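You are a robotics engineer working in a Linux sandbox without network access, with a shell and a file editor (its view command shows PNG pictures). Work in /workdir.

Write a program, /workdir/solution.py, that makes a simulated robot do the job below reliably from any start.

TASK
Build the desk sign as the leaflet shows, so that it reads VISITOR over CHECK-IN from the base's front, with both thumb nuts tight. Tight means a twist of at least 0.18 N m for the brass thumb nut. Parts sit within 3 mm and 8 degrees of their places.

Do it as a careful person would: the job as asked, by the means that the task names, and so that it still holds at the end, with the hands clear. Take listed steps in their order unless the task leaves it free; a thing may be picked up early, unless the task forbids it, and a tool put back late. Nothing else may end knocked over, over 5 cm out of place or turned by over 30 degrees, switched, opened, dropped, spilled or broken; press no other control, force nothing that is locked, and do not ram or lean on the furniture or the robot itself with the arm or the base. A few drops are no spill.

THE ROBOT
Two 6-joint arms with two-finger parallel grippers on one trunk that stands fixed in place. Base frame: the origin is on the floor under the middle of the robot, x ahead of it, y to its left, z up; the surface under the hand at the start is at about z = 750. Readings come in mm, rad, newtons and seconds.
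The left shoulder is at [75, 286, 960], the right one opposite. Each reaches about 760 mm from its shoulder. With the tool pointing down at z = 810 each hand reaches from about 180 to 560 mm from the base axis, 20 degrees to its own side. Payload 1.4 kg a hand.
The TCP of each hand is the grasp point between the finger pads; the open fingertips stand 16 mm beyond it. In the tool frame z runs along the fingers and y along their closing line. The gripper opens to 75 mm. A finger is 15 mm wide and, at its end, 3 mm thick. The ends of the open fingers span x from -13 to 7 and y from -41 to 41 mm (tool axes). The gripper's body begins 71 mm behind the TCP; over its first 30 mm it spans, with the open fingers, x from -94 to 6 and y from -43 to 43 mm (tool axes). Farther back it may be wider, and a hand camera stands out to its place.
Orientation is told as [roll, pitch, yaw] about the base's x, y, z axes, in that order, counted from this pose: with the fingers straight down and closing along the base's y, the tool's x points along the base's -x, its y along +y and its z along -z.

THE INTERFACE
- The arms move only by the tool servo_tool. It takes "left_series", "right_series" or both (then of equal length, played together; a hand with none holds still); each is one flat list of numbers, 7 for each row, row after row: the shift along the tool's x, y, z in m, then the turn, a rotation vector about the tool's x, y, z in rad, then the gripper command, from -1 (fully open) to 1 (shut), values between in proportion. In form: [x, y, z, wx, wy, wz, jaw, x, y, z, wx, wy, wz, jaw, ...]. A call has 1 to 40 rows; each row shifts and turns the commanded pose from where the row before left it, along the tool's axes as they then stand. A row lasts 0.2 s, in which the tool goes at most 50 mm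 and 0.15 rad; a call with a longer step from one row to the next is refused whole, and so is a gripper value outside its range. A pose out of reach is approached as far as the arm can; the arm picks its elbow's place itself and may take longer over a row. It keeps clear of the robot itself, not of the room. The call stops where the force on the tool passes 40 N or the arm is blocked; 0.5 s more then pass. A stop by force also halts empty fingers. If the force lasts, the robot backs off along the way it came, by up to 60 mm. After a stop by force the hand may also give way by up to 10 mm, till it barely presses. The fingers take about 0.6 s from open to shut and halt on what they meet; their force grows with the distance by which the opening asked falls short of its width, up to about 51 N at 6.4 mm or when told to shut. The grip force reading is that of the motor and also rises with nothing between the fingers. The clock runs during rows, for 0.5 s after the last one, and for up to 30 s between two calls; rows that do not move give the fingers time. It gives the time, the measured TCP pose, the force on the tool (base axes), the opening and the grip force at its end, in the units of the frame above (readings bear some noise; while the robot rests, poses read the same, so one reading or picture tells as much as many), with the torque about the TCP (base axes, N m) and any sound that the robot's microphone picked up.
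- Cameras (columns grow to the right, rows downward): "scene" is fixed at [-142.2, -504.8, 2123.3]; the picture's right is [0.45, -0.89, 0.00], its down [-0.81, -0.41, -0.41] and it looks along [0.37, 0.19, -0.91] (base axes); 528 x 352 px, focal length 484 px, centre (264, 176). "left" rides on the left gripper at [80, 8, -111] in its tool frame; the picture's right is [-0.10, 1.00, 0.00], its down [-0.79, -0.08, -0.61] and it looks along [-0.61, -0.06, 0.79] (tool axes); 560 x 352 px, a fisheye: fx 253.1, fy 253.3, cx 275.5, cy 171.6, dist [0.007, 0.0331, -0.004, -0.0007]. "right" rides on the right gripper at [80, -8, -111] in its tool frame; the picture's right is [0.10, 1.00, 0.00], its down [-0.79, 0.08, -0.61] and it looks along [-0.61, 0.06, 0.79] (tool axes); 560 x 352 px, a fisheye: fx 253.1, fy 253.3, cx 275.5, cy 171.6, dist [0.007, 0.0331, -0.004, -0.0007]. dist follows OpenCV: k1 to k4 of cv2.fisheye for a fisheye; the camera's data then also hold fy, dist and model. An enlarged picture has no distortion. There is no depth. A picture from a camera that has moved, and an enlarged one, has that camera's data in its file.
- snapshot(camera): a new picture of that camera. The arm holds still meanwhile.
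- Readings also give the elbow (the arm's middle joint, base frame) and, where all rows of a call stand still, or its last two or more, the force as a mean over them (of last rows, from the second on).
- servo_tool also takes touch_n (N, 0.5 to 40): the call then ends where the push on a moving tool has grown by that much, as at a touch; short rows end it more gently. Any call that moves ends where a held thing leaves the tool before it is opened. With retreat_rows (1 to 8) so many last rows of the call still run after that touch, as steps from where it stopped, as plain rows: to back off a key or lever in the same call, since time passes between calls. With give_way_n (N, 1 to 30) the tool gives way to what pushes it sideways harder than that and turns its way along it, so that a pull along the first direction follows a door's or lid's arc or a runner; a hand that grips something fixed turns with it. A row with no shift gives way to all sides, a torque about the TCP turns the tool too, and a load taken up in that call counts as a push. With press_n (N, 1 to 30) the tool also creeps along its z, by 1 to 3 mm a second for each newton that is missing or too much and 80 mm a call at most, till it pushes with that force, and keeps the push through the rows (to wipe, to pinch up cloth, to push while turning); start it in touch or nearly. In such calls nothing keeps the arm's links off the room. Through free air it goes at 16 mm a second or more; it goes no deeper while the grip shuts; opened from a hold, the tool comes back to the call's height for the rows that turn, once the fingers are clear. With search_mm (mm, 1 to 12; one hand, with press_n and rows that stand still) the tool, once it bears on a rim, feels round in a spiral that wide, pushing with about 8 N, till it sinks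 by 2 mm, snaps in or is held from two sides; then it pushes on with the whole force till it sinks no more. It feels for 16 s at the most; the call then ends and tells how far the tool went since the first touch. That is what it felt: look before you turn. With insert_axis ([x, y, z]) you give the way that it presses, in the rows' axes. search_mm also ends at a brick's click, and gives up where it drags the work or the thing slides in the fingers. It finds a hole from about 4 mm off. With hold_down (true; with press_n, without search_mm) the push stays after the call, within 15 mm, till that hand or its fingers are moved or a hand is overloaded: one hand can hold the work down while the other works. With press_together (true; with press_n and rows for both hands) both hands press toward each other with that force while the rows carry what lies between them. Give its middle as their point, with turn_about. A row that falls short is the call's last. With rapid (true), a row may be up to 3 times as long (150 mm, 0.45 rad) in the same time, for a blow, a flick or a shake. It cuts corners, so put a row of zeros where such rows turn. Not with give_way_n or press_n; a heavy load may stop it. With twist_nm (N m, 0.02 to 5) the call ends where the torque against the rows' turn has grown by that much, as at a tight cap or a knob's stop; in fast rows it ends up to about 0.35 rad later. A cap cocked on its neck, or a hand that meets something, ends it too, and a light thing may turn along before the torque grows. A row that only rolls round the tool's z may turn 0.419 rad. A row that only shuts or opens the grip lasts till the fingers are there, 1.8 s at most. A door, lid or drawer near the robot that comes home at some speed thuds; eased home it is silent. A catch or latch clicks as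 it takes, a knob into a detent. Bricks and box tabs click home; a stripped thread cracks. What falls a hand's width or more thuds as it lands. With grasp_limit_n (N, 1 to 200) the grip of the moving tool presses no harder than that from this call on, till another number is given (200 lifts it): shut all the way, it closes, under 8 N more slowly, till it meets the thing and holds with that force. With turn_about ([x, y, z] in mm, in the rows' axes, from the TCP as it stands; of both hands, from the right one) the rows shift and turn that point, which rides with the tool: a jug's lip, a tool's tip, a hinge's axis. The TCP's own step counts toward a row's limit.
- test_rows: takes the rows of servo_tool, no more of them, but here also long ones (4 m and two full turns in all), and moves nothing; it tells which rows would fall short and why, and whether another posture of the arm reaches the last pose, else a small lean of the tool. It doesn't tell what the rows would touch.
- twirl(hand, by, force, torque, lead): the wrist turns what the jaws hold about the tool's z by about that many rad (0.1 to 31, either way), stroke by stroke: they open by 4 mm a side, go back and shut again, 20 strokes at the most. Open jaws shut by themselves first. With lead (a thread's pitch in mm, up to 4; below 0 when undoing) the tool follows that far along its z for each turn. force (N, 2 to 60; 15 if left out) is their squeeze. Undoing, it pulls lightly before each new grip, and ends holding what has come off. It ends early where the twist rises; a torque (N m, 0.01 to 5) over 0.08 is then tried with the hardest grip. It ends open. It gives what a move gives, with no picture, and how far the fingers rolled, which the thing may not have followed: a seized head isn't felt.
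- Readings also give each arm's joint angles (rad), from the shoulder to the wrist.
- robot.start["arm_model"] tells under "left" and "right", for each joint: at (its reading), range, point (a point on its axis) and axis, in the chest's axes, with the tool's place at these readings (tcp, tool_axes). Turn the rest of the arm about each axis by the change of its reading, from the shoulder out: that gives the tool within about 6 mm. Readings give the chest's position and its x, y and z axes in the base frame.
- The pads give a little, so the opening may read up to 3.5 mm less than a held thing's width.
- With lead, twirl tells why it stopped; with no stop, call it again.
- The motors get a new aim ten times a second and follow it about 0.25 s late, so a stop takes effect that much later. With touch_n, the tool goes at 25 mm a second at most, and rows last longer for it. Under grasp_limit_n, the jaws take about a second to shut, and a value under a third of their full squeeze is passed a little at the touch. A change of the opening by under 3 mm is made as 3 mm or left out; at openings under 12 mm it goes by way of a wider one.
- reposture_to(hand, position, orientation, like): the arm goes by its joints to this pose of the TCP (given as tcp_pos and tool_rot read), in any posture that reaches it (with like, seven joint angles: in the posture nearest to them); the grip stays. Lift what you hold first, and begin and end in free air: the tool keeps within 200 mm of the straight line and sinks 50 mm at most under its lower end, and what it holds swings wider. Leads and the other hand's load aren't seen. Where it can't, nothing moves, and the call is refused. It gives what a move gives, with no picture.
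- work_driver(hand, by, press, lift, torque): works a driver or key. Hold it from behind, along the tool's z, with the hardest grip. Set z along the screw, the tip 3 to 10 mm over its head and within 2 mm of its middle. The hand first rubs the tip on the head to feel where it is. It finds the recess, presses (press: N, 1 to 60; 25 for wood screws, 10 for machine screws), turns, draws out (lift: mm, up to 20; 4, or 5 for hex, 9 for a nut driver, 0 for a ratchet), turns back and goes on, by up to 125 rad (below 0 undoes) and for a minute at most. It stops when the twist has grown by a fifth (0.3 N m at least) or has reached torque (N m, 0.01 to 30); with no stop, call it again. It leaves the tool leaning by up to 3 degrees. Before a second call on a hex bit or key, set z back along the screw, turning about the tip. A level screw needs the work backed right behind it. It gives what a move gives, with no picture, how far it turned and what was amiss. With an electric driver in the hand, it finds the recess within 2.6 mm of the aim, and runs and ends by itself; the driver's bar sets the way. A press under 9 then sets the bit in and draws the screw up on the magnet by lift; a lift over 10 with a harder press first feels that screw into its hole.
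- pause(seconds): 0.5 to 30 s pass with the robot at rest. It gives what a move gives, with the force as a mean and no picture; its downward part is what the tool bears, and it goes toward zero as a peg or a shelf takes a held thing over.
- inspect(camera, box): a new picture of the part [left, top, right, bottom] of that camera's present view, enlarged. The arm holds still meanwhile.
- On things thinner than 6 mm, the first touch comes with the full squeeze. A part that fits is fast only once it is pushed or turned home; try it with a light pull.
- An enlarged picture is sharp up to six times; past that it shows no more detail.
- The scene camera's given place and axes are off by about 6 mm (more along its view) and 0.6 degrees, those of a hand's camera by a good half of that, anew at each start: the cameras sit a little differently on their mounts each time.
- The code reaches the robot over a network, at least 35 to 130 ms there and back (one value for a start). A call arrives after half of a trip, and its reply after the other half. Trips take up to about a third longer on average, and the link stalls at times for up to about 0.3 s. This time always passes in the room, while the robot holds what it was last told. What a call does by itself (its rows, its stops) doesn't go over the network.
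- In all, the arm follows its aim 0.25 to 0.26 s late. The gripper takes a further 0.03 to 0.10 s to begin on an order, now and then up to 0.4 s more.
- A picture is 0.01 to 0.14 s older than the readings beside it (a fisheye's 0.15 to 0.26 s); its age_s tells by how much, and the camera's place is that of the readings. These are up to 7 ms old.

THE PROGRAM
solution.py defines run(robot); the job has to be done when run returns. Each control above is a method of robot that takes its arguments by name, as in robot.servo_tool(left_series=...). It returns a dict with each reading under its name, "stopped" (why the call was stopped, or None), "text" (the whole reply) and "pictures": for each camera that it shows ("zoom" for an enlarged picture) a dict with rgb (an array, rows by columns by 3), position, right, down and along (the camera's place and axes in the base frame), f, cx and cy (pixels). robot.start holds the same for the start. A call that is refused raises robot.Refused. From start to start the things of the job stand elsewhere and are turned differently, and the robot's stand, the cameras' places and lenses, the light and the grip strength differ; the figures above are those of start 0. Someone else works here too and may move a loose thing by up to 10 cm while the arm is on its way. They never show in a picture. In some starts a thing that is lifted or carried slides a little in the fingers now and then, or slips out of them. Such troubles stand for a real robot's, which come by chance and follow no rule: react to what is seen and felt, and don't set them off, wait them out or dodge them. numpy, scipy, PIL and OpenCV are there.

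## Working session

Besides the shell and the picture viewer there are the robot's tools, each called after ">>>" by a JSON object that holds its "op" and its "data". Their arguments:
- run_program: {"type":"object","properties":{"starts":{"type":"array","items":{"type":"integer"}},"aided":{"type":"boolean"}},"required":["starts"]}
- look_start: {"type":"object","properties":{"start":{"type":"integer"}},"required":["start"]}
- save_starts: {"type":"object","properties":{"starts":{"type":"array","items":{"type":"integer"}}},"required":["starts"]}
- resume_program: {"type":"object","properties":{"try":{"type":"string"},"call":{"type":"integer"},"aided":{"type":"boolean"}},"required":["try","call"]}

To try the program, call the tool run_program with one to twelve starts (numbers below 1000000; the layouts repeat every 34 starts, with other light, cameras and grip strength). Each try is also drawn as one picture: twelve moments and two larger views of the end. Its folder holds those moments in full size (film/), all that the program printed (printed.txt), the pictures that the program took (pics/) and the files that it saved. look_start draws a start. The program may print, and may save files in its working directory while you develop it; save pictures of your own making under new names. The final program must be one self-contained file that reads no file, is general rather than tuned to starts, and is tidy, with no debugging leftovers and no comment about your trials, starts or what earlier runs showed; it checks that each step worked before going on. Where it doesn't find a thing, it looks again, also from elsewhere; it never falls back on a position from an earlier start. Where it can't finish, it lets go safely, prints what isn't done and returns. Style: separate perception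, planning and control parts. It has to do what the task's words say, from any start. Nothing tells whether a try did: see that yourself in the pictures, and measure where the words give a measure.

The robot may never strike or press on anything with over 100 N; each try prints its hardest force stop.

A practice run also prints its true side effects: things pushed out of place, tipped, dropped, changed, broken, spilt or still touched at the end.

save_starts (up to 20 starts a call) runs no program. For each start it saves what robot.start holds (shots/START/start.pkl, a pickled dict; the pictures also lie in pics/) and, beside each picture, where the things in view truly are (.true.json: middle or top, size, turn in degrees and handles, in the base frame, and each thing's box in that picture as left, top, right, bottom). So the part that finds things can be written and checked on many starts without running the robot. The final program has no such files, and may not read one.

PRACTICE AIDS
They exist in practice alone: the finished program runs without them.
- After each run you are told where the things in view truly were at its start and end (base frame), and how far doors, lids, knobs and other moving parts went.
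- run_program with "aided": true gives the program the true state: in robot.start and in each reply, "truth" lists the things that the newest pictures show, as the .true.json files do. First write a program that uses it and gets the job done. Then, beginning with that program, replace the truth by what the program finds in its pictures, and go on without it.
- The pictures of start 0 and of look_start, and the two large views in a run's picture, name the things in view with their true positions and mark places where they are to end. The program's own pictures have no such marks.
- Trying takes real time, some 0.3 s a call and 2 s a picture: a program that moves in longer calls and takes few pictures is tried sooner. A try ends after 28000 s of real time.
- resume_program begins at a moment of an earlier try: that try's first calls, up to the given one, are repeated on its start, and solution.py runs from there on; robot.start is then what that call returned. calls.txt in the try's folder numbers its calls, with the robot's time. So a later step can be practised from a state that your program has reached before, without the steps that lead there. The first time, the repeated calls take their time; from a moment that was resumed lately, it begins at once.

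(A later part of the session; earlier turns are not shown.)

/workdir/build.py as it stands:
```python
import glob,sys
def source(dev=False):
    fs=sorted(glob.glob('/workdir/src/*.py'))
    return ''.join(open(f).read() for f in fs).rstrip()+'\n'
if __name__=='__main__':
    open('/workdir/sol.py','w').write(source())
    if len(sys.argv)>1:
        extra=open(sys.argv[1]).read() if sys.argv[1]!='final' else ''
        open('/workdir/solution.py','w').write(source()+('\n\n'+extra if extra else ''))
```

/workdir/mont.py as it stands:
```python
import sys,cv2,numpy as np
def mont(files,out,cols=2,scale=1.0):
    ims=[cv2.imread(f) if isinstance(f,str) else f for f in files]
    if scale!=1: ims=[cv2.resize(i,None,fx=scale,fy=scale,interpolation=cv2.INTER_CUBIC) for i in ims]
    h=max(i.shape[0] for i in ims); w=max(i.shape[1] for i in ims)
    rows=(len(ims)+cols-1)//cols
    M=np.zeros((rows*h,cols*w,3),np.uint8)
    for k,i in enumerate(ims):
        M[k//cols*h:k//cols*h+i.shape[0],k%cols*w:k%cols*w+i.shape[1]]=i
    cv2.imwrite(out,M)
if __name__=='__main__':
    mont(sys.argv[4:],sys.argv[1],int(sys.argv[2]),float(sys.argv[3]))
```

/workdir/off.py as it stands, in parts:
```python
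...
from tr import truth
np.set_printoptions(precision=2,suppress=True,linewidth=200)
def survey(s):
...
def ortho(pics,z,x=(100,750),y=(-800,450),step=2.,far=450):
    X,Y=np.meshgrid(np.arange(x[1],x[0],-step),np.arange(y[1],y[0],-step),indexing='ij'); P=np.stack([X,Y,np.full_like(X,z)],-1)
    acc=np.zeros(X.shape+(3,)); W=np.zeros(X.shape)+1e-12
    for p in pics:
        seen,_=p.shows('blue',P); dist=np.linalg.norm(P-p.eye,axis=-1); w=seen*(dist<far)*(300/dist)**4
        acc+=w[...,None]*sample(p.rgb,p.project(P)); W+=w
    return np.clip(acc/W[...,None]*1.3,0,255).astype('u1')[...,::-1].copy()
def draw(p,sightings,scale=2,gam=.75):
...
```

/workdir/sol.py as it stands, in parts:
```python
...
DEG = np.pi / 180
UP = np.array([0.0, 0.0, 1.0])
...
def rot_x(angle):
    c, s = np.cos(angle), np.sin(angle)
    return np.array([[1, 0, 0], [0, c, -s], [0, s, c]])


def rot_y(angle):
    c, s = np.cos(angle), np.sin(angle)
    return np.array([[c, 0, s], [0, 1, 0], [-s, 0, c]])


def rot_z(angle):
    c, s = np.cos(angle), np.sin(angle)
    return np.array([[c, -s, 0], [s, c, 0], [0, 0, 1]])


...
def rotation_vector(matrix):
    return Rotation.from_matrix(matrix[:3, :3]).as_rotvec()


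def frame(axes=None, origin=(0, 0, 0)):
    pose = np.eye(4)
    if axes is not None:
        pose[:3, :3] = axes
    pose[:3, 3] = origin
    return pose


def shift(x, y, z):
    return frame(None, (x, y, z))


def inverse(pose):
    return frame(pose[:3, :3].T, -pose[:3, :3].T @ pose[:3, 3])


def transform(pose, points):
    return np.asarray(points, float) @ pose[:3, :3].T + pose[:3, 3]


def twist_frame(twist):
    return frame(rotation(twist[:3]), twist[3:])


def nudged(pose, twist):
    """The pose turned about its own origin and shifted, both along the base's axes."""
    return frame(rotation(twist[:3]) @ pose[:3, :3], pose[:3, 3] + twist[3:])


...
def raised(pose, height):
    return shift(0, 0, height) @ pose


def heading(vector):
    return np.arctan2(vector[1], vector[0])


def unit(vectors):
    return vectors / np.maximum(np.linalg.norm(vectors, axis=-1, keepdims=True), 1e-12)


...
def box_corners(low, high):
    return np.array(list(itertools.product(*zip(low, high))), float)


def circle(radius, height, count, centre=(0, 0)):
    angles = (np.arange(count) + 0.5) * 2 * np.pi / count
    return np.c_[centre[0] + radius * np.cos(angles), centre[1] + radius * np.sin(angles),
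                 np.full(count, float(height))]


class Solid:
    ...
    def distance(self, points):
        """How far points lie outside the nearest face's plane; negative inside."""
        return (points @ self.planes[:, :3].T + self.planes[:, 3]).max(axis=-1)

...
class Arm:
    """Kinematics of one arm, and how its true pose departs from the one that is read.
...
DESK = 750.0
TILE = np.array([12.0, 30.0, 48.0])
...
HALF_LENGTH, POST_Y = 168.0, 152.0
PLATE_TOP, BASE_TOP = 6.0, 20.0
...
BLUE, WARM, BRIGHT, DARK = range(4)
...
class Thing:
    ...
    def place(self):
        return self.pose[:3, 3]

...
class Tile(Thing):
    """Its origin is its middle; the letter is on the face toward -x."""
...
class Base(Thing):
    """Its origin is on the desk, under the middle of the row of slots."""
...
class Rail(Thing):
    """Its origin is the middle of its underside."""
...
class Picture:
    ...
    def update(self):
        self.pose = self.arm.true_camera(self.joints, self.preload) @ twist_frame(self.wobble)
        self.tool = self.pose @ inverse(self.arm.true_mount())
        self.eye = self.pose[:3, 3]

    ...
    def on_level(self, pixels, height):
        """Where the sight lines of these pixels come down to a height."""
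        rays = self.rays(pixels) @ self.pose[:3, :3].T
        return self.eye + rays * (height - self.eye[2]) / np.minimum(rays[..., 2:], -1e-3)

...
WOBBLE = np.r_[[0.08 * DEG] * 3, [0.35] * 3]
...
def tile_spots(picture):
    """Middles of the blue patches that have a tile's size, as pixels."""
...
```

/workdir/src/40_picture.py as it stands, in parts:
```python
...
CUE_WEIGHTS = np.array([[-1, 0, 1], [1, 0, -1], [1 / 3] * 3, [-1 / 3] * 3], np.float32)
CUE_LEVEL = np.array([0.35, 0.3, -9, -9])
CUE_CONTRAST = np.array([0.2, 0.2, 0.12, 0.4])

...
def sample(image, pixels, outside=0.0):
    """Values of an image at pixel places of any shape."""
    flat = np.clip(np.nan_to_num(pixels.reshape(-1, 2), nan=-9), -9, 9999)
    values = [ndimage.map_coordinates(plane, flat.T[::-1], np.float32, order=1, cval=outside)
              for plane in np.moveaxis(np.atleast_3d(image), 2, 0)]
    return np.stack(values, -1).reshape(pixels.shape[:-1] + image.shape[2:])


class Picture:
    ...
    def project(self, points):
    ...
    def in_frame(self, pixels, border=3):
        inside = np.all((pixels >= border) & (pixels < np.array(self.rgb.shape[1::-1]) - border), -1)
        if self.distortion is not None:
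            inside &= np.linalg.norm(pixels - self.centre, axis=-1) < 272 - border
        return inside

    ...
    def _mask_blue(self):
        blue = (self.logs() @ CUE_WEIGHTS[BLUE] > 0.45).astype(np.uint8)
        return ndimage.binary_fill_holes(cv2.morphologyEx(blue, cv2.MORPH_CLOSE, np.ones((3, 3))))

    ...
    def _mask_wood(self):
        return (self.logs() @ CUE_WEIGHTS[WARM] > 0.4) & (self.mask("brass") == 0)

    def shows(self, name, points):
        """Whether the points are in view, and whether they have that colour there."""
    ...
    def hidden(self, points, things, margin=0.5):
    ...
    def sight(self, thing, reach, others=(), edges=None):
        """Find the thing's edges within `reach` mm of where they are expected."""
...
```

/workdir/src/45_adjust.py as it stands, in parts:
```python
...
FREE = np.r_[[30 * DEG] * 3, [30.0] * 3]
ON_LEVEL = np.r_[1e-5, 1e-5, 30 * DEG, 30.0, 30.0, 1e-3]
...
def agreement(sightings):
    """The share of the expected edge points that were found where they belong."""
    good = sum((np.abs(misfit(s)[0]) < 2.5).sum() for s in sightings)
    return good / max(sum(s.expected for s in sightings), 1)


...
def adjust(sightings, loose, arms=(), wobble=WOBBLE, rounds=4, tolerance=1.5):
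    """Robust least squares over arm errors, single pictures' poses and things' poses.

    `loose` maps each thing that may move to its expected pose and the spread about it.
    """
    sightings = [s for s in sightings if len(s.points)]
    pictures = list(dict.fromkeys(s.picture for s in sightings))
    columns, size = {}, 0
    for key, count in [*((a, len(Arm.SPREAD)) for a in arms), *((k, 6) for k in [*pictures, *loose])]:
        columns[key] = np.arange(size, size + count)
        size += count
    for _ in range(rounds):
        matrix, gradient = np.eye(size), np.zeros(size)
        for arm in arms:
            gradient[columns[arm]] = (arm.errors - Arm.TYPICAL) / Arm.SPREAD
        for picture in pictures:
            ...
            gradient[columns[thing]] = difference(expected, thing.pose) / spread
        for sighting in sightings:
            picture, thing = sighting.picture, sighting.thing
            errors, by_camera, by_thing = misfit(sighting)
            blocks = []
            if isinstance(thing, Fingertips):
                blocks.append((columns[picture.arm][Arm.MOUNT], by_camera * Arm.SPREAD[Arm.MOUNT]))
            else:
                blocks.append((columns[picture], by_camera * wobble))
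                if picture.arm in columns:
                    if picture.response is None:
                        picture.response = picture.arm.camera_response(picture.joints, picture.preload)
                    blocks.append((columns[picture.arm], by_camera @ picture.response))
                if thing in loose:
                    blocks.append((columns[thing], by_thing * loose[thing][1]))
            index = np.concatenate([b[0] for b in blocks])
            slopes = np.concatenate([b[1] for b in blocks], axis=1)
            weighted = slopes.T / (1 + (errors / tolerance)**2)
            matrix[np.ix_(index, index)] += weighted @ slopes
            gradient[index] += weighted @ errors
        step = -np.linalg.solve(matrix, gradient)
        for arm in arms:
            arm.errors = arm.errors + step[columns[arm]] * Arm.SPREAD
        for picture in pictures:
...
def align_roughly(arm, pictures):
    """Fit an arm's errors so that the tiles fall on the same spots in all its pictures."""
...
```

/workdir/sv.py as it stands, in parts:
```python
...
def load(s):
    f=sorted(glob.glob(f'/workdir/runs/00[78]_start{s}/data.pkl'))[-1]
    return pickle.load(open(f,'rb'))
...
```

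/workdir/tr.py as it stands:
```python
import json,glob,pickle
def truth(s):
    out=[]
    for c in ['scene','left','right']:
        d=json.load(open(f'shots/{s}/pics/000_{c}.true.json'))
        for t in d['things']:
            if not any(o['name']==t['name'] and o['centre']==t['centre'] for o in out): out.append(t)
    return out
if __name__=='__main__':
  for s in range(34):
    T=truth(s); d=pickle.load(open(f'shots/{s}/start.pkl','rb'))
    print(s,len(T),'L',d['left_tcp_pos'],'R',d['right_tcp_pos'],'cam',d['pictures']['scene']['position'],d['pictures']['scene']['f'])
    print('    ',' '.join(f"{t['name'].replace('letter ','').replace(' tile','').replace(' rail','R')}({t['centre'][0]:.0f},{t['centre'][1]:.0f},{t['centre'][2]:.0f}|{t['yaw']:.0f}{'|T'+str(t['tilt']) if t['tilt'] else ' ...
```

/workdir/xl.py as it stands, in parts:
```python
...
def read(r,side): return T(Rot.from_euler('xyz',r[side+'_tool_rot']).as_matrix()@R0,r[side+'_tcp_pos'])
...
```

View /workdir/v/a.png

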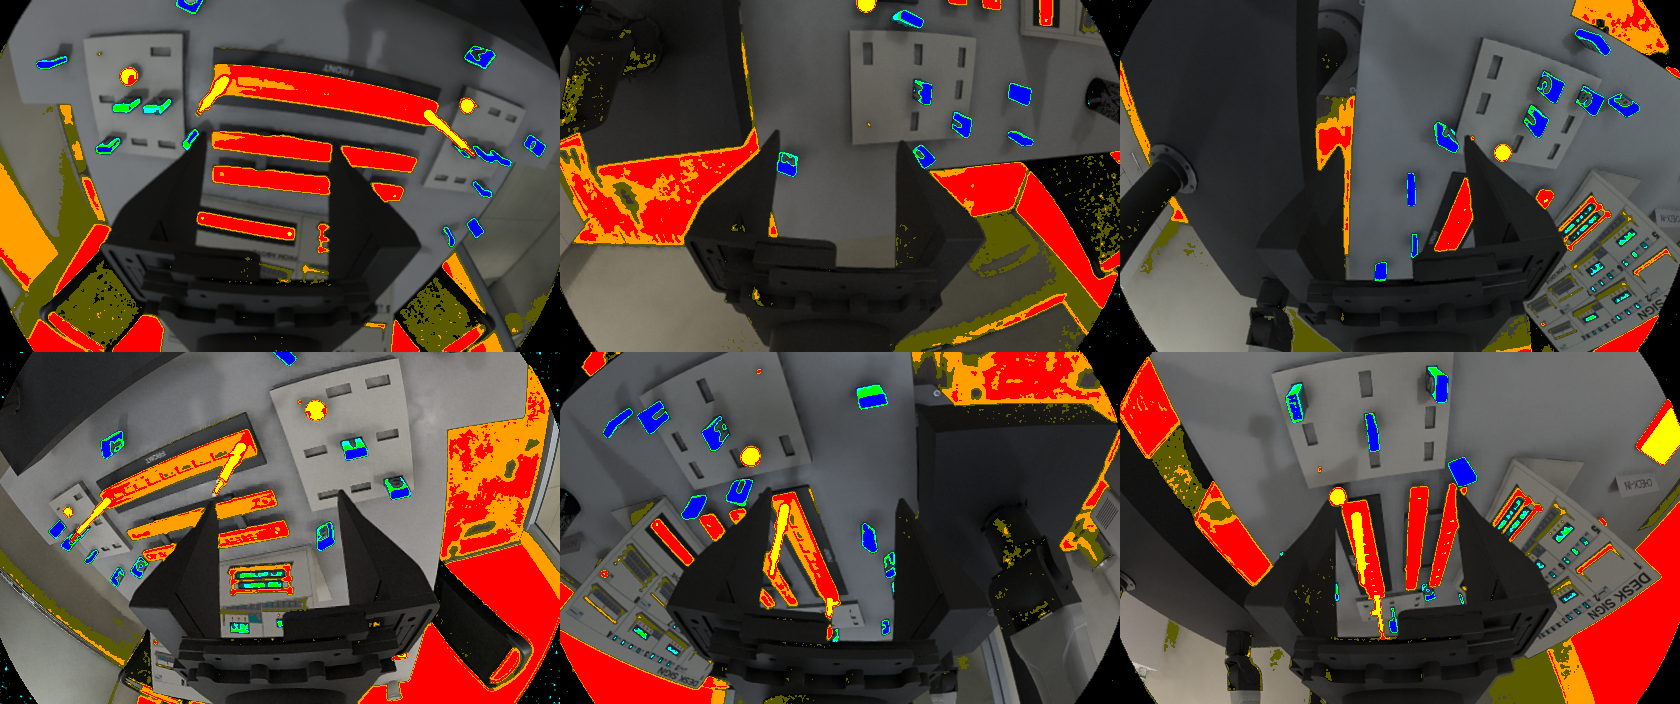

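```bash
cd /workdir && python - <<'EOF'
import re
f='src/40_picture.py'; s=open(f).read()
s=s.replace("CUE_LEVEL = np.array([0.35, 0.3, -9, -9])","CUE_LEVEL = np.array([0.2, 0.25, -9, -9])")
s=s.replace("CUE_CONTRAST = np.array([0.2, 0.2, 0.12, 0.4])","CUE_CONTRAST = np.array([0.15, 0.18, 0.12, 0.4])")
s=s.replace("CUE_WEIGHTS[BLUE] > 0.45)","CUE_WEIGHTS[BLUE] > 0.21)").replace("CUE_WEIGHTS[WARM] > 0.4)","CUE_WEIGHTS[WARM] > 0.27)")
s=s.replace("""        return ndimage.binary_fill_holes(cv2.morphologyEx(blue, cv2.MORPH_CLOSE, np.ones((3, 3))))""","""        disc = cv2.getStructuringElement(cv2.MORPH_ELLIPSE, (int(self.focal[0] / 100) * 2 + 1,) * 2)
        return ndimage.binary_fill_holes(cv2.morphologyEx(blue, cv2.MORPH_CLOSE, disc))""")
s=s.replace("< 272 - border","< 284 - border")
open(f,'w').write(s)
EOF
cat > src/50_find.py <<'EOF'

# ======================================================================================
# Perception: finding the things
# ======================================================================================

WORK_LOW, WORK_HIGH = np.array([100.0, -820.0]), np.array([780.0, 560.0])
TRAY_TOP, TRAY_FLOOR = 11.0, 5.0


def level_grid(height, step, low=WORK_LOW, high=WORK_HIGH):
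    x, y = np.meshgrid(np.arange(low[0], high[0], step), np.arange(low[1], high[1], step),
                       indexing="ij")
    return np.stack([x, y, np.full_like(x, height)], -1)


def poll(pictures, name, points, far=480.0, things=()):
    """In how many pictures each point is seen, and in what share of them it has that colour."""
    views, hits = np.zeros(points.shape[:-1]), np.zeros(points.shape[:-1])
    for picture in pictures:
        near = ((points - picture.eye)**2).sum(-1) < far**2
        if near.any():
            seen, hit = picture.shows(name, points[near])
            clear = ~picture.hidden(points[near], things)
            views[near] += seen & clear
            hits[near] += hit & clear
    return views, hits / np.maximum(views, 1)


def wood_strips(pictures, count):
    """Poses on the desk of the long wooden strips, the most distinct first."""
    step = 2.0
    grid = level_grid(DESK + 21, step)
    views, share = poll(pictures, "wood", grid)
    evidence = np.where(views > 0, 2 * share - 1, 0).astype(np.float32)
    offsets = level_grid(0, step, (-190, -190), (191, 191))
    best, turn = np.full(evidence.shape, -1.0), np.zeros(evidence.shape)
    for yaw in np.arange(-45, 46, 1.5) * DEG:
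        x, y = np.abs(np.moveaxis(offsets @ rot_z(yaw), 2, 0)[:2])
        core, flanks = (x < 13) & (y < 166), (x > 20) & (x < 34) & (y < 166)
        ends = (x < 13) & (y > 172) & (y < 186)
        kernel = core / core.sum() - 0.8 * flanks / flanks.sum() - 0.2 * ends / ends.sum()
        score = cv2.filter2D(evidence, -1, kernel.astype(np.float32), borderType=cv2.BORDER_CONSTANT)
        turn[score > best] = yaw
        best = np.maximum(best, score)
    strips = []
    while len(strips) < count and best.max() > 0.6:
        cell = np.unravel_index(best.argmax(), best.shape)
        strips.append(frame(rot_z(turn[cell]), (*grid[cell][:2], DESK)))
        x, y = np.abs(np.moveaxis(transform(inverse(strips[-1]), grid), 2, 0)[:2])
        best[(x < 32) & (y < 300)] = -1
    return strips


def brightness(pictures, points, things=(), far=450.0):
    """The median over the pictures of each point's log brightness, against that of all points."""
    values = []
    for picture in pictures:
        seen = picture.shows("open", points)[0] & ~picture.hidden(points, things)
        seen &= np.linalg.norm(points - picture.eye, axis=-1) < far
        if seen.any():
            grey = np.log(sample(picture.rgb, picture.project(points)).mean(-1) + 6)
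            values.append(np.ma.array(grey, mask=~seen))
    return np.ma.median(np.ma.stack(values), axis=0) if values else np.ma.masked_all(points.shape[:-1])


def find_base(pictures):
    """The strip that bears the posts."""
    def post_score(pose):
        scores = []
        for post in Base.posts:
            around = level_grid(0, 3.0, (-9, -9), (10, 10)) + (*post, 0)
            points = transform(pose, around[:, :, None] + np.arange(30, 110, 10)[:, None] * UP)
            scores.append(poll(pictures, "brass", points)[1].mean(-1).max())
        return max(scores) + min(scores)

    strips = wood_strips(pictures, 4)
    scores = [post_score(pose) for pose in strips]
    return Base(strips[np.argmax(scores)]) if scores and max(scores) > 0.5 else None


def resting_axes():
    """A tile's turns when it stands, lies on its side or lies flat, with its middle's height."""
    return ((np.eye(3), TILE[2] / 2), (rot_x(np.pi / 2), TILE[1] / 2), (rot_y(np.pi / 2), TILE[0] / 2))


def settled(pose, within=5 * DEG):
    """The pose set level if it is nearly so, and whether it was."""
    axis = np.abs(pose[2, :3]).argmax()
    upright = pose[:3, axis] * np.sign(pose[2, axis])
    if upright[2] < np.cos(within):
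        return pose, False
    return nudged(pose, np.r_[unit(np.cross(upright, UP)) * np.arccos(min(upright[2], 1)), 0, 0, 0]), True


def guess_tile(pictures, centre):
    """The pose of the box that best fills the blue volume around a spot, and how well it does."""
    step, low = 2.5, np.r_[centre[:2] - 50, DESK - 10]
    volume = np.stack([level_grid(z, step, low[:2], low[:2] + 101) for z in low[2] + np.arange(32) * step], 2)
    share = np.clip((poll(pictures, "blue", volume)[1] - 0.4) / 0.5, 0, 1)
    lattice = np.array(list(itertools.product((-1, 0, 1), (-1, -0.4, 0.4, 1), (-1, -0.5, 0, 0.5, 1))))
    inside = lattice * (TILE / 2 - 2)
    shell = np.concatenate([np.where(np.arange(3) == k, lattice * (TILE / 2 + 3.5), inside)[
        np.abs(lattice[:, k]) == 1] for k in range(3)])
    probes = np.r_[inside, shell]
    weights = np.r_[np.full(len(inside), 1 / len(inside)), np.full(len(shell), -0.7 / len(shell))]

    def fill(axes, origins):
        cells = (np.einsum("nij,pj->inp", axes, probes) + (origins - low).T[:, :, None]) / step
        sunk = DESK - origins[:, 2] + np.abs(axes[:, 2]) @ TILE / 2
        return ndimage.map_coordinates(share, cells, order=1) @ weights - 0.05 * np.maximum(sunk - 1, 0)

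    random, results = np.random.default_rng(0), []
    for rest, height in resting_axes():
        count = 1200
        axes = Rotation.from_euler("z", random.uniform(0, np.pi, count)).as_matrix() @ rest
        origins = np.c_[centre[:2] + random.uniform(-14, 14, (count, 2)),
                        DESK + height + random.choice([0, 0, TRAY_FLOOR, TRAY_TOP, BASE_TOP], count)]
        for spread in (1, 0.8, 0.6, 0.4, 0.25, 0.15):
            parents = np.repeat(np.argsort(-fill(axes, origins))[:8], 40)
            steps = random.normal(0, spread, (len(parents), 6)) * (np.arange(len(parents)) % 40 > 0)[:, None]
            axes = Rotation.from_rotvec(steps[:, :3] * 9 * DEG).as_matrix() @ axes[parents]
            origins = origins[parents] + 2.5 * steps[:, 3:]
        scores = fill(axes, origins)
        results.append((scores.max(), frame(axes[scores.argmax()], origins[scores.argmax()])))
    score, pose = max(results, key=lambda result: result[0])
    return pose, score


def refine(thing, pictures, others, reaches, spread=FREE, far=480.0):
    """Fit a thing's pose to its edges in the pictures, whose poses stay; gives the sightings."""
    pictures = [p for p in pictures if np.linalg.norm(p.eye - thing.place) < far]
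    expected, sightings = thing.pose, []
    for reach in reaches:
        sightings = [p.sight(thing, reach, others) for p in pictures]
        adjust(sightings, {thing: (expected, spread)}, wobble=None, rounds=3, tolerance=max(1.5, reach))
    return sightings


def blue_spots(pictures, known=()):
    """Spots that are blue in nearly all the pictures that show them, the largest first."""
    spots = []
    for height in (DESK + 20, DESK + 7):
        grid = level_grid(height, 3.0)
        views, share = poll(pictures, "blue", grid)
        blue = (views >= 2) & (share > 0.7)
        for thing in known:
            blue &= np.min([s.distance(transform(inverse(thing.pose), grid)) for s in thing.solids], 0) > 5
        weight = ndimage.uniform_filter(blue * 1.0, 5) * blue
        while weight.max() > 0.3:
            spot = grid[np.unravel_index(weight.argmax(), weight.shape)]
            labels = ndimage.label(blue)[0]
            around = np.linalg.norm(grid - spot, axis=-1) < 28
            spot = grid[around & (labels == labels[np.unravel_index(weight.argmax(), weight.shape)])].mean(0)
            weight[around] = 0
            if all(np.linalg.norm((spot - other)[:2]) > 22 for other in spots):
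                spots.append(spot)
    return spots


def find_tiles(pictures, others, known=()):
    """Tiles that the pictures show besides the known ones."""
    tiles = []
    for spot in blue_spots(pictures, known):
        pose, score = guess_tile(pictures, spot)
        tile = Tile(pose)
        if score < 0.35 or any(np.linalg.norm(tile.place - t.place) < 14 for t in [*tiles, *known]):
            continue
        tile.score = score
        tiles.append(tile)
    for tile in tiles:
        tile.agree = agreement(refine(tile, pictures, [*others, *known, *tiles], (4, 3, 2)))
    return tiles

EOF
python - <<'EOF'
f='/workdir/src/45_adjust.py'; s=open(f).read()
s=s.replace("""    pictures = list(dict.fromkeys(s.picture for s in sightings))
""","""    pictures = [] if wobble is None else list(dict.fromkeys(s.picture for s in sightings))
""")
s=s.replace("""                blocks.append((columns[picture], by_camera * wobble))
                if picture.arm""","""                if picture in columns:
                    blocks.append((columns[picture], by_camera * wobble))
                if picture.arm""")
s=s.replace("""            index = np.concatenate([b[0]""","""            if not blocks:
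                continue
            index = np.concatenate([b[0]""")
open(f,'w').write(s)
EOF
cat > t1.py <<'EOF'
from off import *
def calib(s,v=True):
    arms,pics,zoom=survey(s); t=time.time(); allp=pics['right']+pics['left']
    base=None; S=[]
    for side in ('right','left'):
        arm=arms[side]; P=pics[side]
        align_roughly(arm,P)
        b=find_base(P)
        if b is None: print('no base',s,side); return
        exp=b.pose
        for reach in (8,5,3):
            sg=[p.sight(b,reach) for p in P]
            adjust(sg,{b:(exp,ON_LEVEL)},[arm],tolerance=reach)
        if v: print(side,b.place,round(agreement(sg),2),round(time.time()-t,1))
        base=base or b
        S+=[x._replace(thing=base) for x in sg]
    adjust(S,{base:(base.pose,ON_LEVEL)},list(arms.values()),tolerance=100)
    adjust(S,{base:(base.pose,ON_LEVEL)},list(arms.values()))
    if v: print(base.place,agreement(S),time.time()-t)
    tiles=find_tiles(allp,[base])
    if v:
        print(time.time()-t)
        for q in tiles: print(q.place,q.pose[2,:3],round(q.score,2),round(q.agree,2))
    return arms,pics,zoom,base,tiles,S
if __name__=='__main__':
    arms,pics,zoom,base,tiles,S=calib(1)
    allp=pics['right']+pics['left']
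    S=[p.sight(t,2,[base]+tiles) for p in allp for t in [base]+tiles]
    mont([draw(allp[i],S,1.5) for i in (0,3,10,16)],'v/a.png',2,1)
EOF
python t1.py
```

```text
right [ 415.67 -212.51  750.  ] 0.83 3.0
left [ 450.08 -213.    750.  ] 0.34 5.2
[ 407.45 -203.31  750.  ] 0.707196029776675 5.244307279586792
8.823890447616577
[ 598.5  -463.53  771.96] [-0.  0.  1.] 0.53 0.75
[ 265.16 -643.65  773.34] [0.01 0.   1.  ] 0.61 0.73
[ 286.01 -285.73  772.63] [ 0.01 -0.01  1.  ] 0.72 0.8
[684.48  66.7  754.42] [-0.93 -0.36 -0.03] 0.64 0.92
[ 272.27 -498.18  772.59] [-0.02 -0.02  1.  ] 0.68 0.67
[ 521.48 -555.4   775.15] [-0.19 -0.01  0.98] 0.57 0.52
[275.48  28.7  781.95] [-0.06 -0.04  1.  ] 0.37 0.22
```

View /workdir/v/a.png

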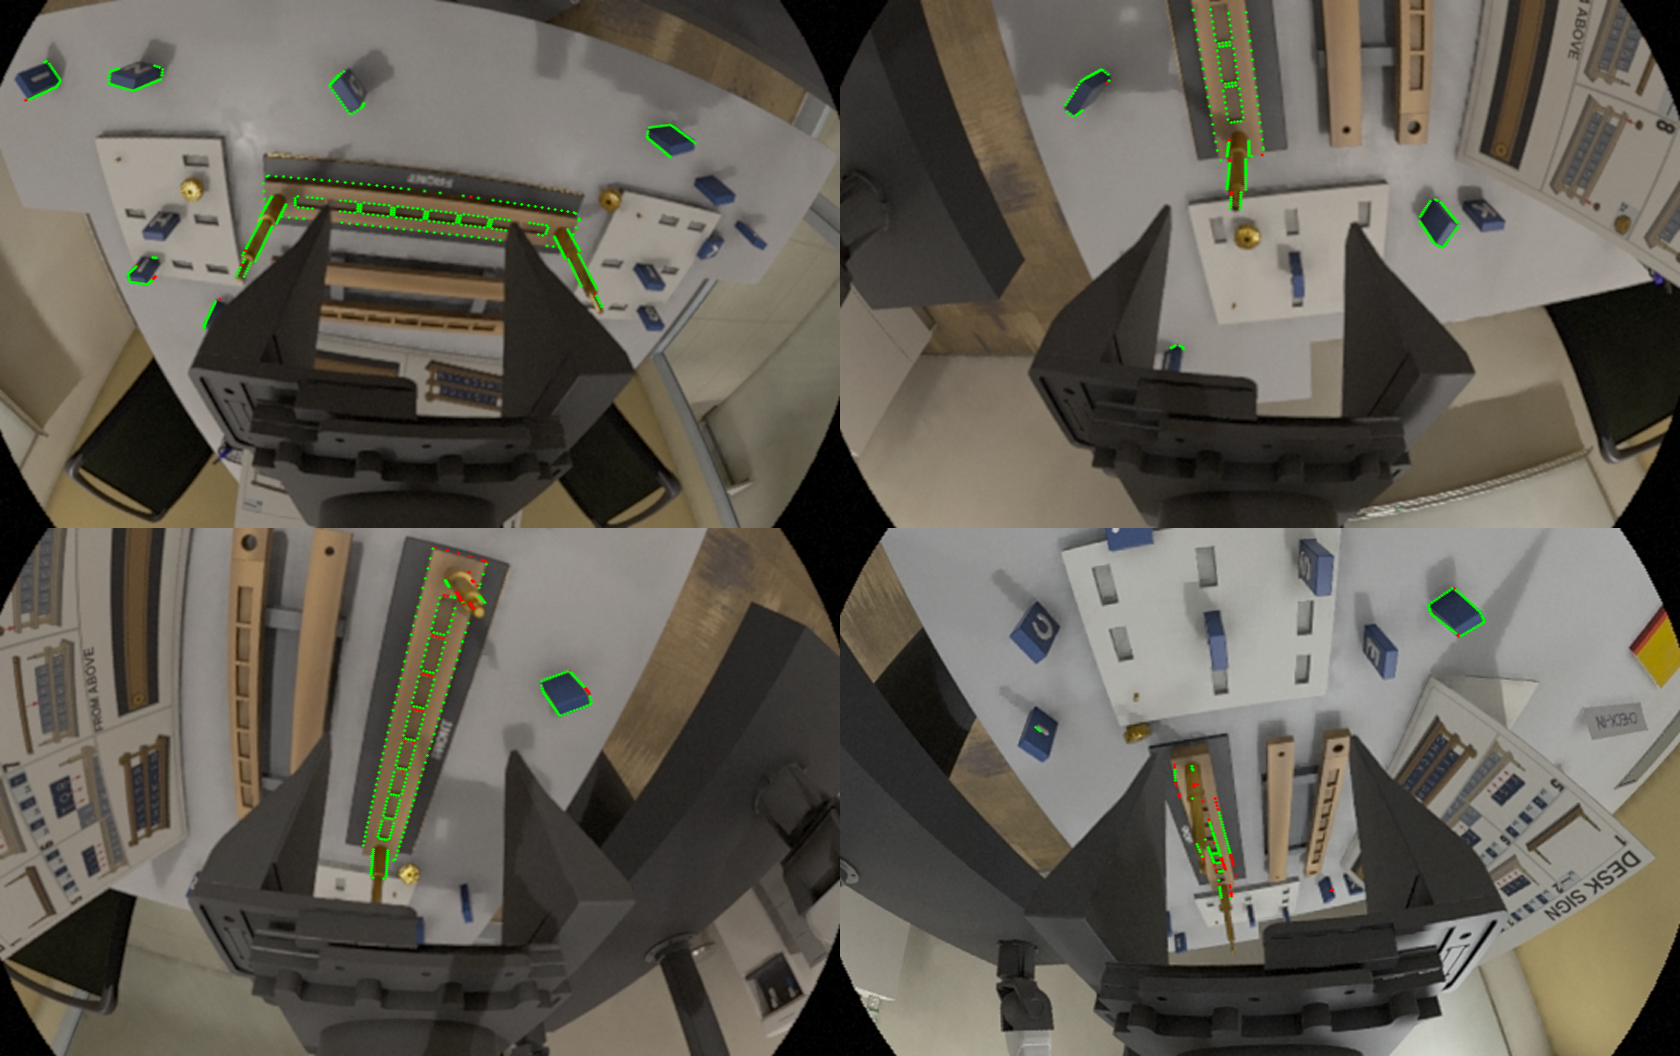

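```bash
cd /workdir && cat > t2.py <<'EOF'
from off import *
arms,pics,zoom=survey(1); P=pics['left']; arm=arms['left']
align_roughly(arm,P); b=find_base(P); print(b.pose, wood_strips(P,4))
o=ortho(P,770,step=1.5)
for pt in transform(b.pose,box_corners(*b.strip)): cv2.circle(o,(int((450-pt[1])/1.5),int((750-pt[0])/1.5)),2,(0,255,0),-1)
for p in P:
    for pt in p.on_level(tile_spots(p),774): cv2.circle(o,(int((450-pt[1])/1.5),int((750-pt[0])/1.5)),2,(0,0,255),-1)
sg=[p.sight(b,8) for p in P]
mont([o]+[draw(P[i],sg,1.4) for i in (4,5,6)],'v/a.png',2,1)
EOF
python t2.py
```

```text
[[   0.99   -0.1     0.    406.  ]
 [   0.1     0.99    0.   -184.  ]
 [   0.      0.      1.    750.  ]
 [   0.      0.      0.      1.  ]] [array([[   1.,   -0.,    0.,  492.],
       [   0.,    1.,    0., -190.],
       [   0.,    0.,    1.,  750.],
       [   0.,    0.,    0.,    1.]]), array([[   1.,   -0.,    0.,  176.],
       [   0.,    1.,    0., -120.],
       [   0.,    0.,    1.,  750.],
       [   0.,    0.,    0.,    1.]]), array([[   1.,   -0.,    0.,  550.],
       [   0.,    1.,    0., -190.],
       [   0.,    0.,    1.,  750.],
       [   0.,    0.,    0.,    1.]]), array([[   0.99,   -0.1 ,    0.  ,  406.  ],
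       [   0.1 ,    0.99,    0.  , -184.  ],
       [   0.  ,    0.  ,    1.  ,  750.  ],
       [   0.  ,    0.  ,    0.  ,    1.  ]])]
```

View /workdir/v/a.png

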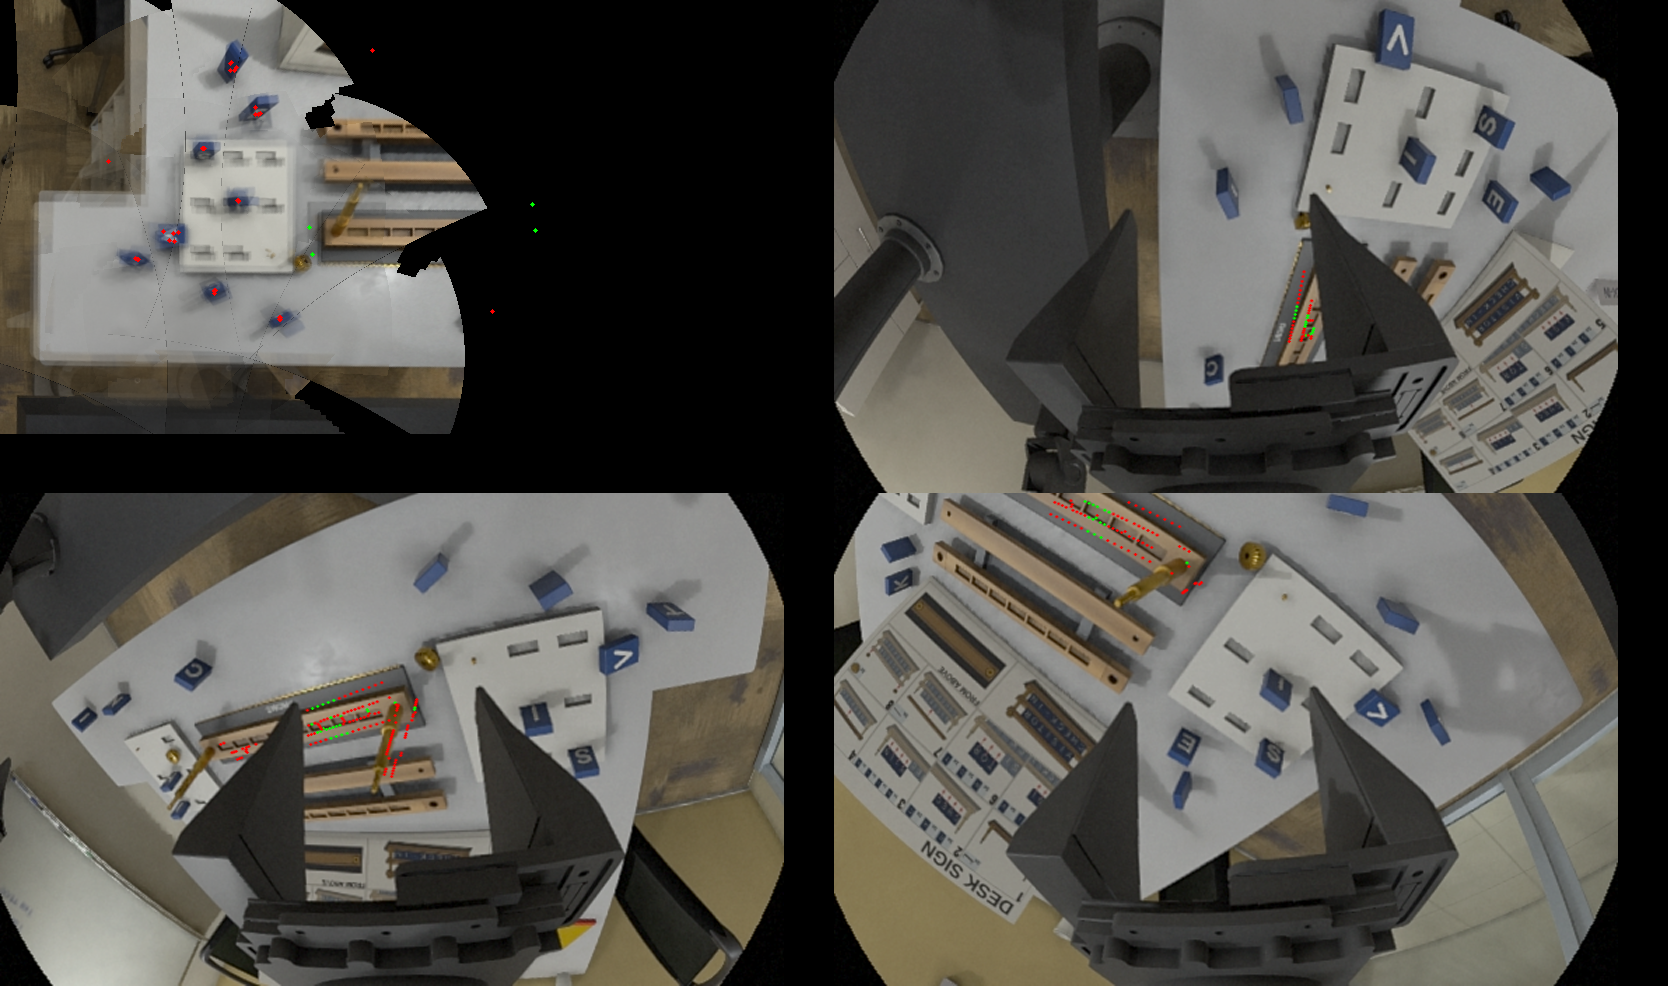

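```bash
cd /workdir && python - <<'EOF'
f='/workdir/src/50_find.py'; s=open(f).read()
s=s.replace('def wood_strips(pictures, count):','def wood_strips(pictures, half_width, height, count):')
s=s.replace('''    grid = level_grid(DESK + 21, step)
    views, share = poll(pictures, "wood", grid)''','''    grid = level_grid(DESK + height, step)
    views, share = poll(pictures, "wood", grid)
    far_views, far_share = poll(pictures, "wood", grid, 750.0)
    views, share = far_views, np.where(views > 0, share, far_share)''')
s=s.replace('''        core, flanks = (x < 13) & (y < 166), (x > 20) & (x < 34) & (y < 166)
        ends = (x < 13) & (y > 172) & (y < 186)
        kernel = core / core.sum() - 0.8 * flanks / flanks.sum() - 0.2 * ends / ends.sum()''','''        core = (x < half_width) & (y < HALF_LENGTH)
        flanks = (x > half_width + 2) & (x < half_width + 20) & (y < HALF_LENGTH)
        ends = (x < half_width) & (y > HALF_LENGTH + 2) & (y < HALF_LENGTH + 20)
        kernel = core / core.sum() - 0.8 * flanks / flanks.sum() - 0.2 * ends / ends.sum()''')
s=s.replace("wood_strips(pictures, 4)","wood_strips(pictures, 20, BASE_TOP - 5, 5)")
s+='''
def resting(thing):
    """What is expected of a thing's pose: level on the desk if it nearly is so, else anything."""
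    pose, level = settled(thing.pose)
    if not level:
        return thing.pose, FREE
    if isinstance(thing, Tile):
        lift = pose[2, 3] - DESK - np.abs(pose[2, :3]) @ TILE / 2
        if abs(lift) < 2:
            return raised(pose, -lift), ON_LEVEL
    return pose, np.r_[ON_LEVEL[:5], 30.0]


def sight_all(pictures, things, reach, far=520.0):
    return [p.sight(thing, reach, things) for p in pictures for thing in things
            if np.linalg.norm(p.eye - thing.place) < far + (thing.radius > 100) * 150]


def find_rails(pictures, base):
    """The rails that lie about, slotted or plain."""
    rails = []
    for pose in wood_strips(pictures, 14, 22, 6):
        if np.linalg.norm(pose[:2, 3] - base.place[:2]) < 35:
            continue
        fits = []
        for slotted in (False, True):
            rail = Rail(raised(pose, 14), slotted)
            sightings = refine(rail, pictures, [base], (8, 5, 3, 2), np.r_[ON_LEVEL[:5], 10.0], 650)
            fits.append((agreement(sightings), rail))
        score, rail = fits[1] if fits[1][0] > fits[0][0] - 0.25 else fits[0]
        rail.fits = [f[0] for f in fits]
        if score > 0.5:
            rails.append(rail)
    return rails


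def calibrate_arm(arm, pictures):
    """Fit one arm's errors to its own pictures; gives the base as that arm sees it, or None."""
    align_roughly(arm, pictures)
    tiles = find_tiles(pictures, [])
    for reach in (5, 3):
        adjust(sight_all(pictures, tiles, reach), {t: (t.pose, FREE) for t in tiles}, [arm], tolerance=reach)
    base = find_base(pictures)
    if base is None:
        return None
    refine(base, pictures, tiles, (10, 6, 4), np.r_[[2 * DEG] * 3, [10.0] * 3], 700)
    level = frame(rot_z(heading(base.pose[:3, 0])), (*base.place[:2], DESK))
    for reach in (4, 3):
        loose = {base: (level, ON_LEVEL), **{t: (t.pose, FREE) for t in tiles}}
        sightings = sight_all(pictures, [base, *tiles], reach)
        adjust(sightings, loose, [arm], tolerance=reach)
    base.agree = agreement([s for s in sightings if s.thing is base])
    return base


def move_arm(arm, pictures, motion):
    """Carry an arm's model, with its pictures, by a rigid motion of the room."""
    foot = shift(*arm.foot)
    moved = inverse(foot) @ motion @ foot @ twist_frame(arm.errors[Arm.FOOT])
    arm.errors[Arm.FOOT] = np.r_[rotation_vector(moved), moved[:3, 3]]
    for picture in pictures:
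        picture.update()

'''
open(f,'w').write(s)
EOF
cat > t1.py <<'EOF'
from off import *
def calib(s,v=True):
    arms,pics,zoom=survey(s); t=time.time(); allp=pics['right']+pics['left']
    B={k:calibrate_arm(arms[k],pics[k]) for k in ('right','left')}
    if None in B.values(): print(s,'no base',B); return
    base=B['right']; move_arm(arms['left'],pics['left'],base.pose@inverse(B['left'].pose))
    tiles=find_tiles(allp,[base]); rails=find_rails(allp,base)
    things=[base]+rails+tiles
    for reach in (3,2):
        S=sight_all(allp,things,reach)
        loose={q:resting(q) for q in things}; loose[base]=(raised(settled(base.pose)[0],DESK-base.place[2]),ON_LEVEL)
        adjust(S,loose,list(arms.values()))
    ag=lambda q:round(agreement([x for x in S if x.thing is q]),2)
    print(s,'t',round(time.time()-t),'base',[round(b.agree,2) for b in B.values()],ag(base),'rails',[(r.slotted,np.round(r.fits,2).tolist(),round(r.place[2],1)) for r in rails],len(tiles),'score',np.sort([q.score for q in tiles])[:3],'agree',np.sort([ag(q) for q in tiles])[:3])
    if v:
        for q in tiles: print(q.place,q.pose[2,:3],round(q.score,2),ag(q))
    return arms,pics,zoom,base,rails,tiles,S
if __name__=='__main__':
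    for s in map(int,sys.argv[1:]):
        r=calib(s,len(sys.argv)==2)
        if r:
            for p in r[1]['left']+r[1]['right']: p.masks={}
            pickle.dump(r,open(f'/tmp/cal{s}.pkl','wb'))
EOF
sed -i 's/np.set_printoptions(precision=2,suppress=True,linewidth=200)/np.set_printoptions(precision=2,suppress=True,linewidth=200,legacy="1.25")/' off.py
python t1.py 1
```

```text
1 t 29 base [0.6, 0.89] 0.79 rails [(False, [0.56, 0.25], 761.4), (True, [0.45, 0.56], 761.2)] 15 score [0.51 0.56 0.57] agree [0.39 0.48 0.49]
[406.15 202.55 762.68] [-0.93  0.03 -0.36] 0.73 0.96
[672.   110.18 771.51] [-0. -0.  1.] 0.64 0.98
[ 615.18 -458.38  770.36] [-0. -0.  1.] 0.59 0.91
[ 282.07 -645.87  774.03] [ 0. -0.  1.] 0.56 0.86
[599.06  70.93 785.18] [ 0.07 -0.    1.  ] 0.57 0.49
[280.4   35.35 774.  ] [0. 0. 1.] 0.75 0.86
[ 286.46 -499.85  772.49] [-0. -0.  1.] 0.68 0.78
[ 296.43 -285.85  772.44] [0. 0. 1.] 0.67 0.83
[455.91 100.91 777.26] [ 0. -0.  1.] 0.67 0.69
[367.71 255.28 774.  ] [ 0. -0.  1.] 0.67 0.86
[ 544.01 -553.24  776.01] [ 0.4  -0.06  0.92] 0.65 0.53
[320.7  134.26 774.  ] [-0.  0.  1.] 0.7 0.75
[ 460.09 -500.39  776.18] [0.08 0.04 1.  ] 0.51 0.48
[538.74 155.91 779.18] [0.4  0.09 0.91] 0.65 0.61
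[ 664.52 -448.69  794.98] [-0.55  0.45 -0.71] 0.72 0.39
```

```bash
cd /workdir && cat > t2.py <<'EOF'
from off import *
arms,pics,zoom,base,rails,tiles,S=pickle.load(open('/tmp/cal1.pkl','rb'))
allp=pics['right']+pics['left']
for a in arms.values(): print((a.errors-Arm.TYPICAL)/Arm.SPREAD)
print(np.array([p.wobble/WOBBLE for p in allp]).round(1).T)
print([(t['name'][7:8],t['centre'],t['yaw']) for t in truth(1)])
mont([draw(allp[i],S,1.5) for i in (3,8,10,16)],'v/a.png',2,1)
EOF
python t2.py
```

```text
[ 0.07  0.07  0.12 -0.35  0.24 -0.87 -0.05 -0.71  0.02  1.   -0.29 -0.28 -0.47 -0.57 -0.36 -0.79  0.72 -5.04  0.11  0.28 -0.2   0.09  0.97 -0.38  0.05 -0.7  -0.13 -0.34 -0.4  -0.52 -0.71]
[ 0.39  0.53  0.1  -0.67 -0.7  -0.39  0.66 -1.3   0.12 -0.17  0.09  1.25  1.12 -0.29 -0.35  0.08 -0.54  0.29  0.32  0.2   0.34  0.03 -0.43  1.14 -0.71 -0.33 -0.48  0.27  0.01  0.21 -1.29]
[[ 0.4  0.1 -0.7  1.6  0.6 -0.6 -0.1 -0.1 -1.8 -1.2 -0.6  0.7  1.6  0.3 -0.1  0.2 -0.1 -0.1  0.1 -0.9 -0.   0.9]
 [-1.4  0.4  1.4  0.6  0.7 -1.6 -0.1 -0.5 -0.2  0.6  0.4 -0.3 -0.1  0.9 -0.7  1.2 -1.4 -0.1  0.7 -0.1 -0.4 -0.2]
 [ 0.3  2.6 -0.4 -1.6  0.6  0.6 -1.3  0.9 -0.1 -0.1 -2.1  1.1 -0.4 -0.1 -0.3 -0.1  0.1 -0.4 -0.2  0.6 -0.2  0.5]
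 [-0.2 -1.2  0.1  0.1  0.9 -0.3 -0.6  0.7  0.1  0.3 -1.4  0.7  0.8  0.3 -0.8  0.9  0.8 -0.6 -0.7 -0.2  0.1  0.4]
 [ 1.  -1.6 -0.9 -0.9 -0.4 -0.1  0.4 -0.1 -0.3  0.9  1.7 -0.1  0.4 -0.2  0.1 -0.  -0.  -0.7 -0.1  0.9  0.6 -0.5]
 [ 0.4  0.8  0.1 -1.2  0.4  1.   0.8 -2.7  0.2  0.8  2.6 -2.3 -1.4  0.   0.   0.1 -0.5  0.8 -0.  -0.2 -0.6  0.3]]
[(' ', [566.0, -200.0, 771.0], -90.0), ('l', [504.0, -200.0, 769.0], -90.0), ('c', [317.0, 134.0, 774.0], 112.0), ('h', [449.0, -500.0, 779.0], -90.0), ('e', [592.0, 69.0, 774.0], -85.0), ('c', [289.0, -284.0, 774.0], -141.0), ('k', [661.0, -454.0, 774.0], -179.0), ('l', [276.0, 36.0, 774.0], 118.0), ('i', [450.0, 100.0, 779.0], -90.0), ('n', [278.0, -498.0, 774.0], -106.0), ('v', [401.0, 201.0, 764.0], 180.0), ('i', [524.0, -552.0, 779.0], -90.0), ('s', [525.0, 152.0, 779.0], -90.0), ('i', [273.0, -642.0, 774.0], -148.0), ('t', [363.0, 254.0, 774.0], -98.0), ('o', [606.0, -459.0, 774.0], 64.0)]
```

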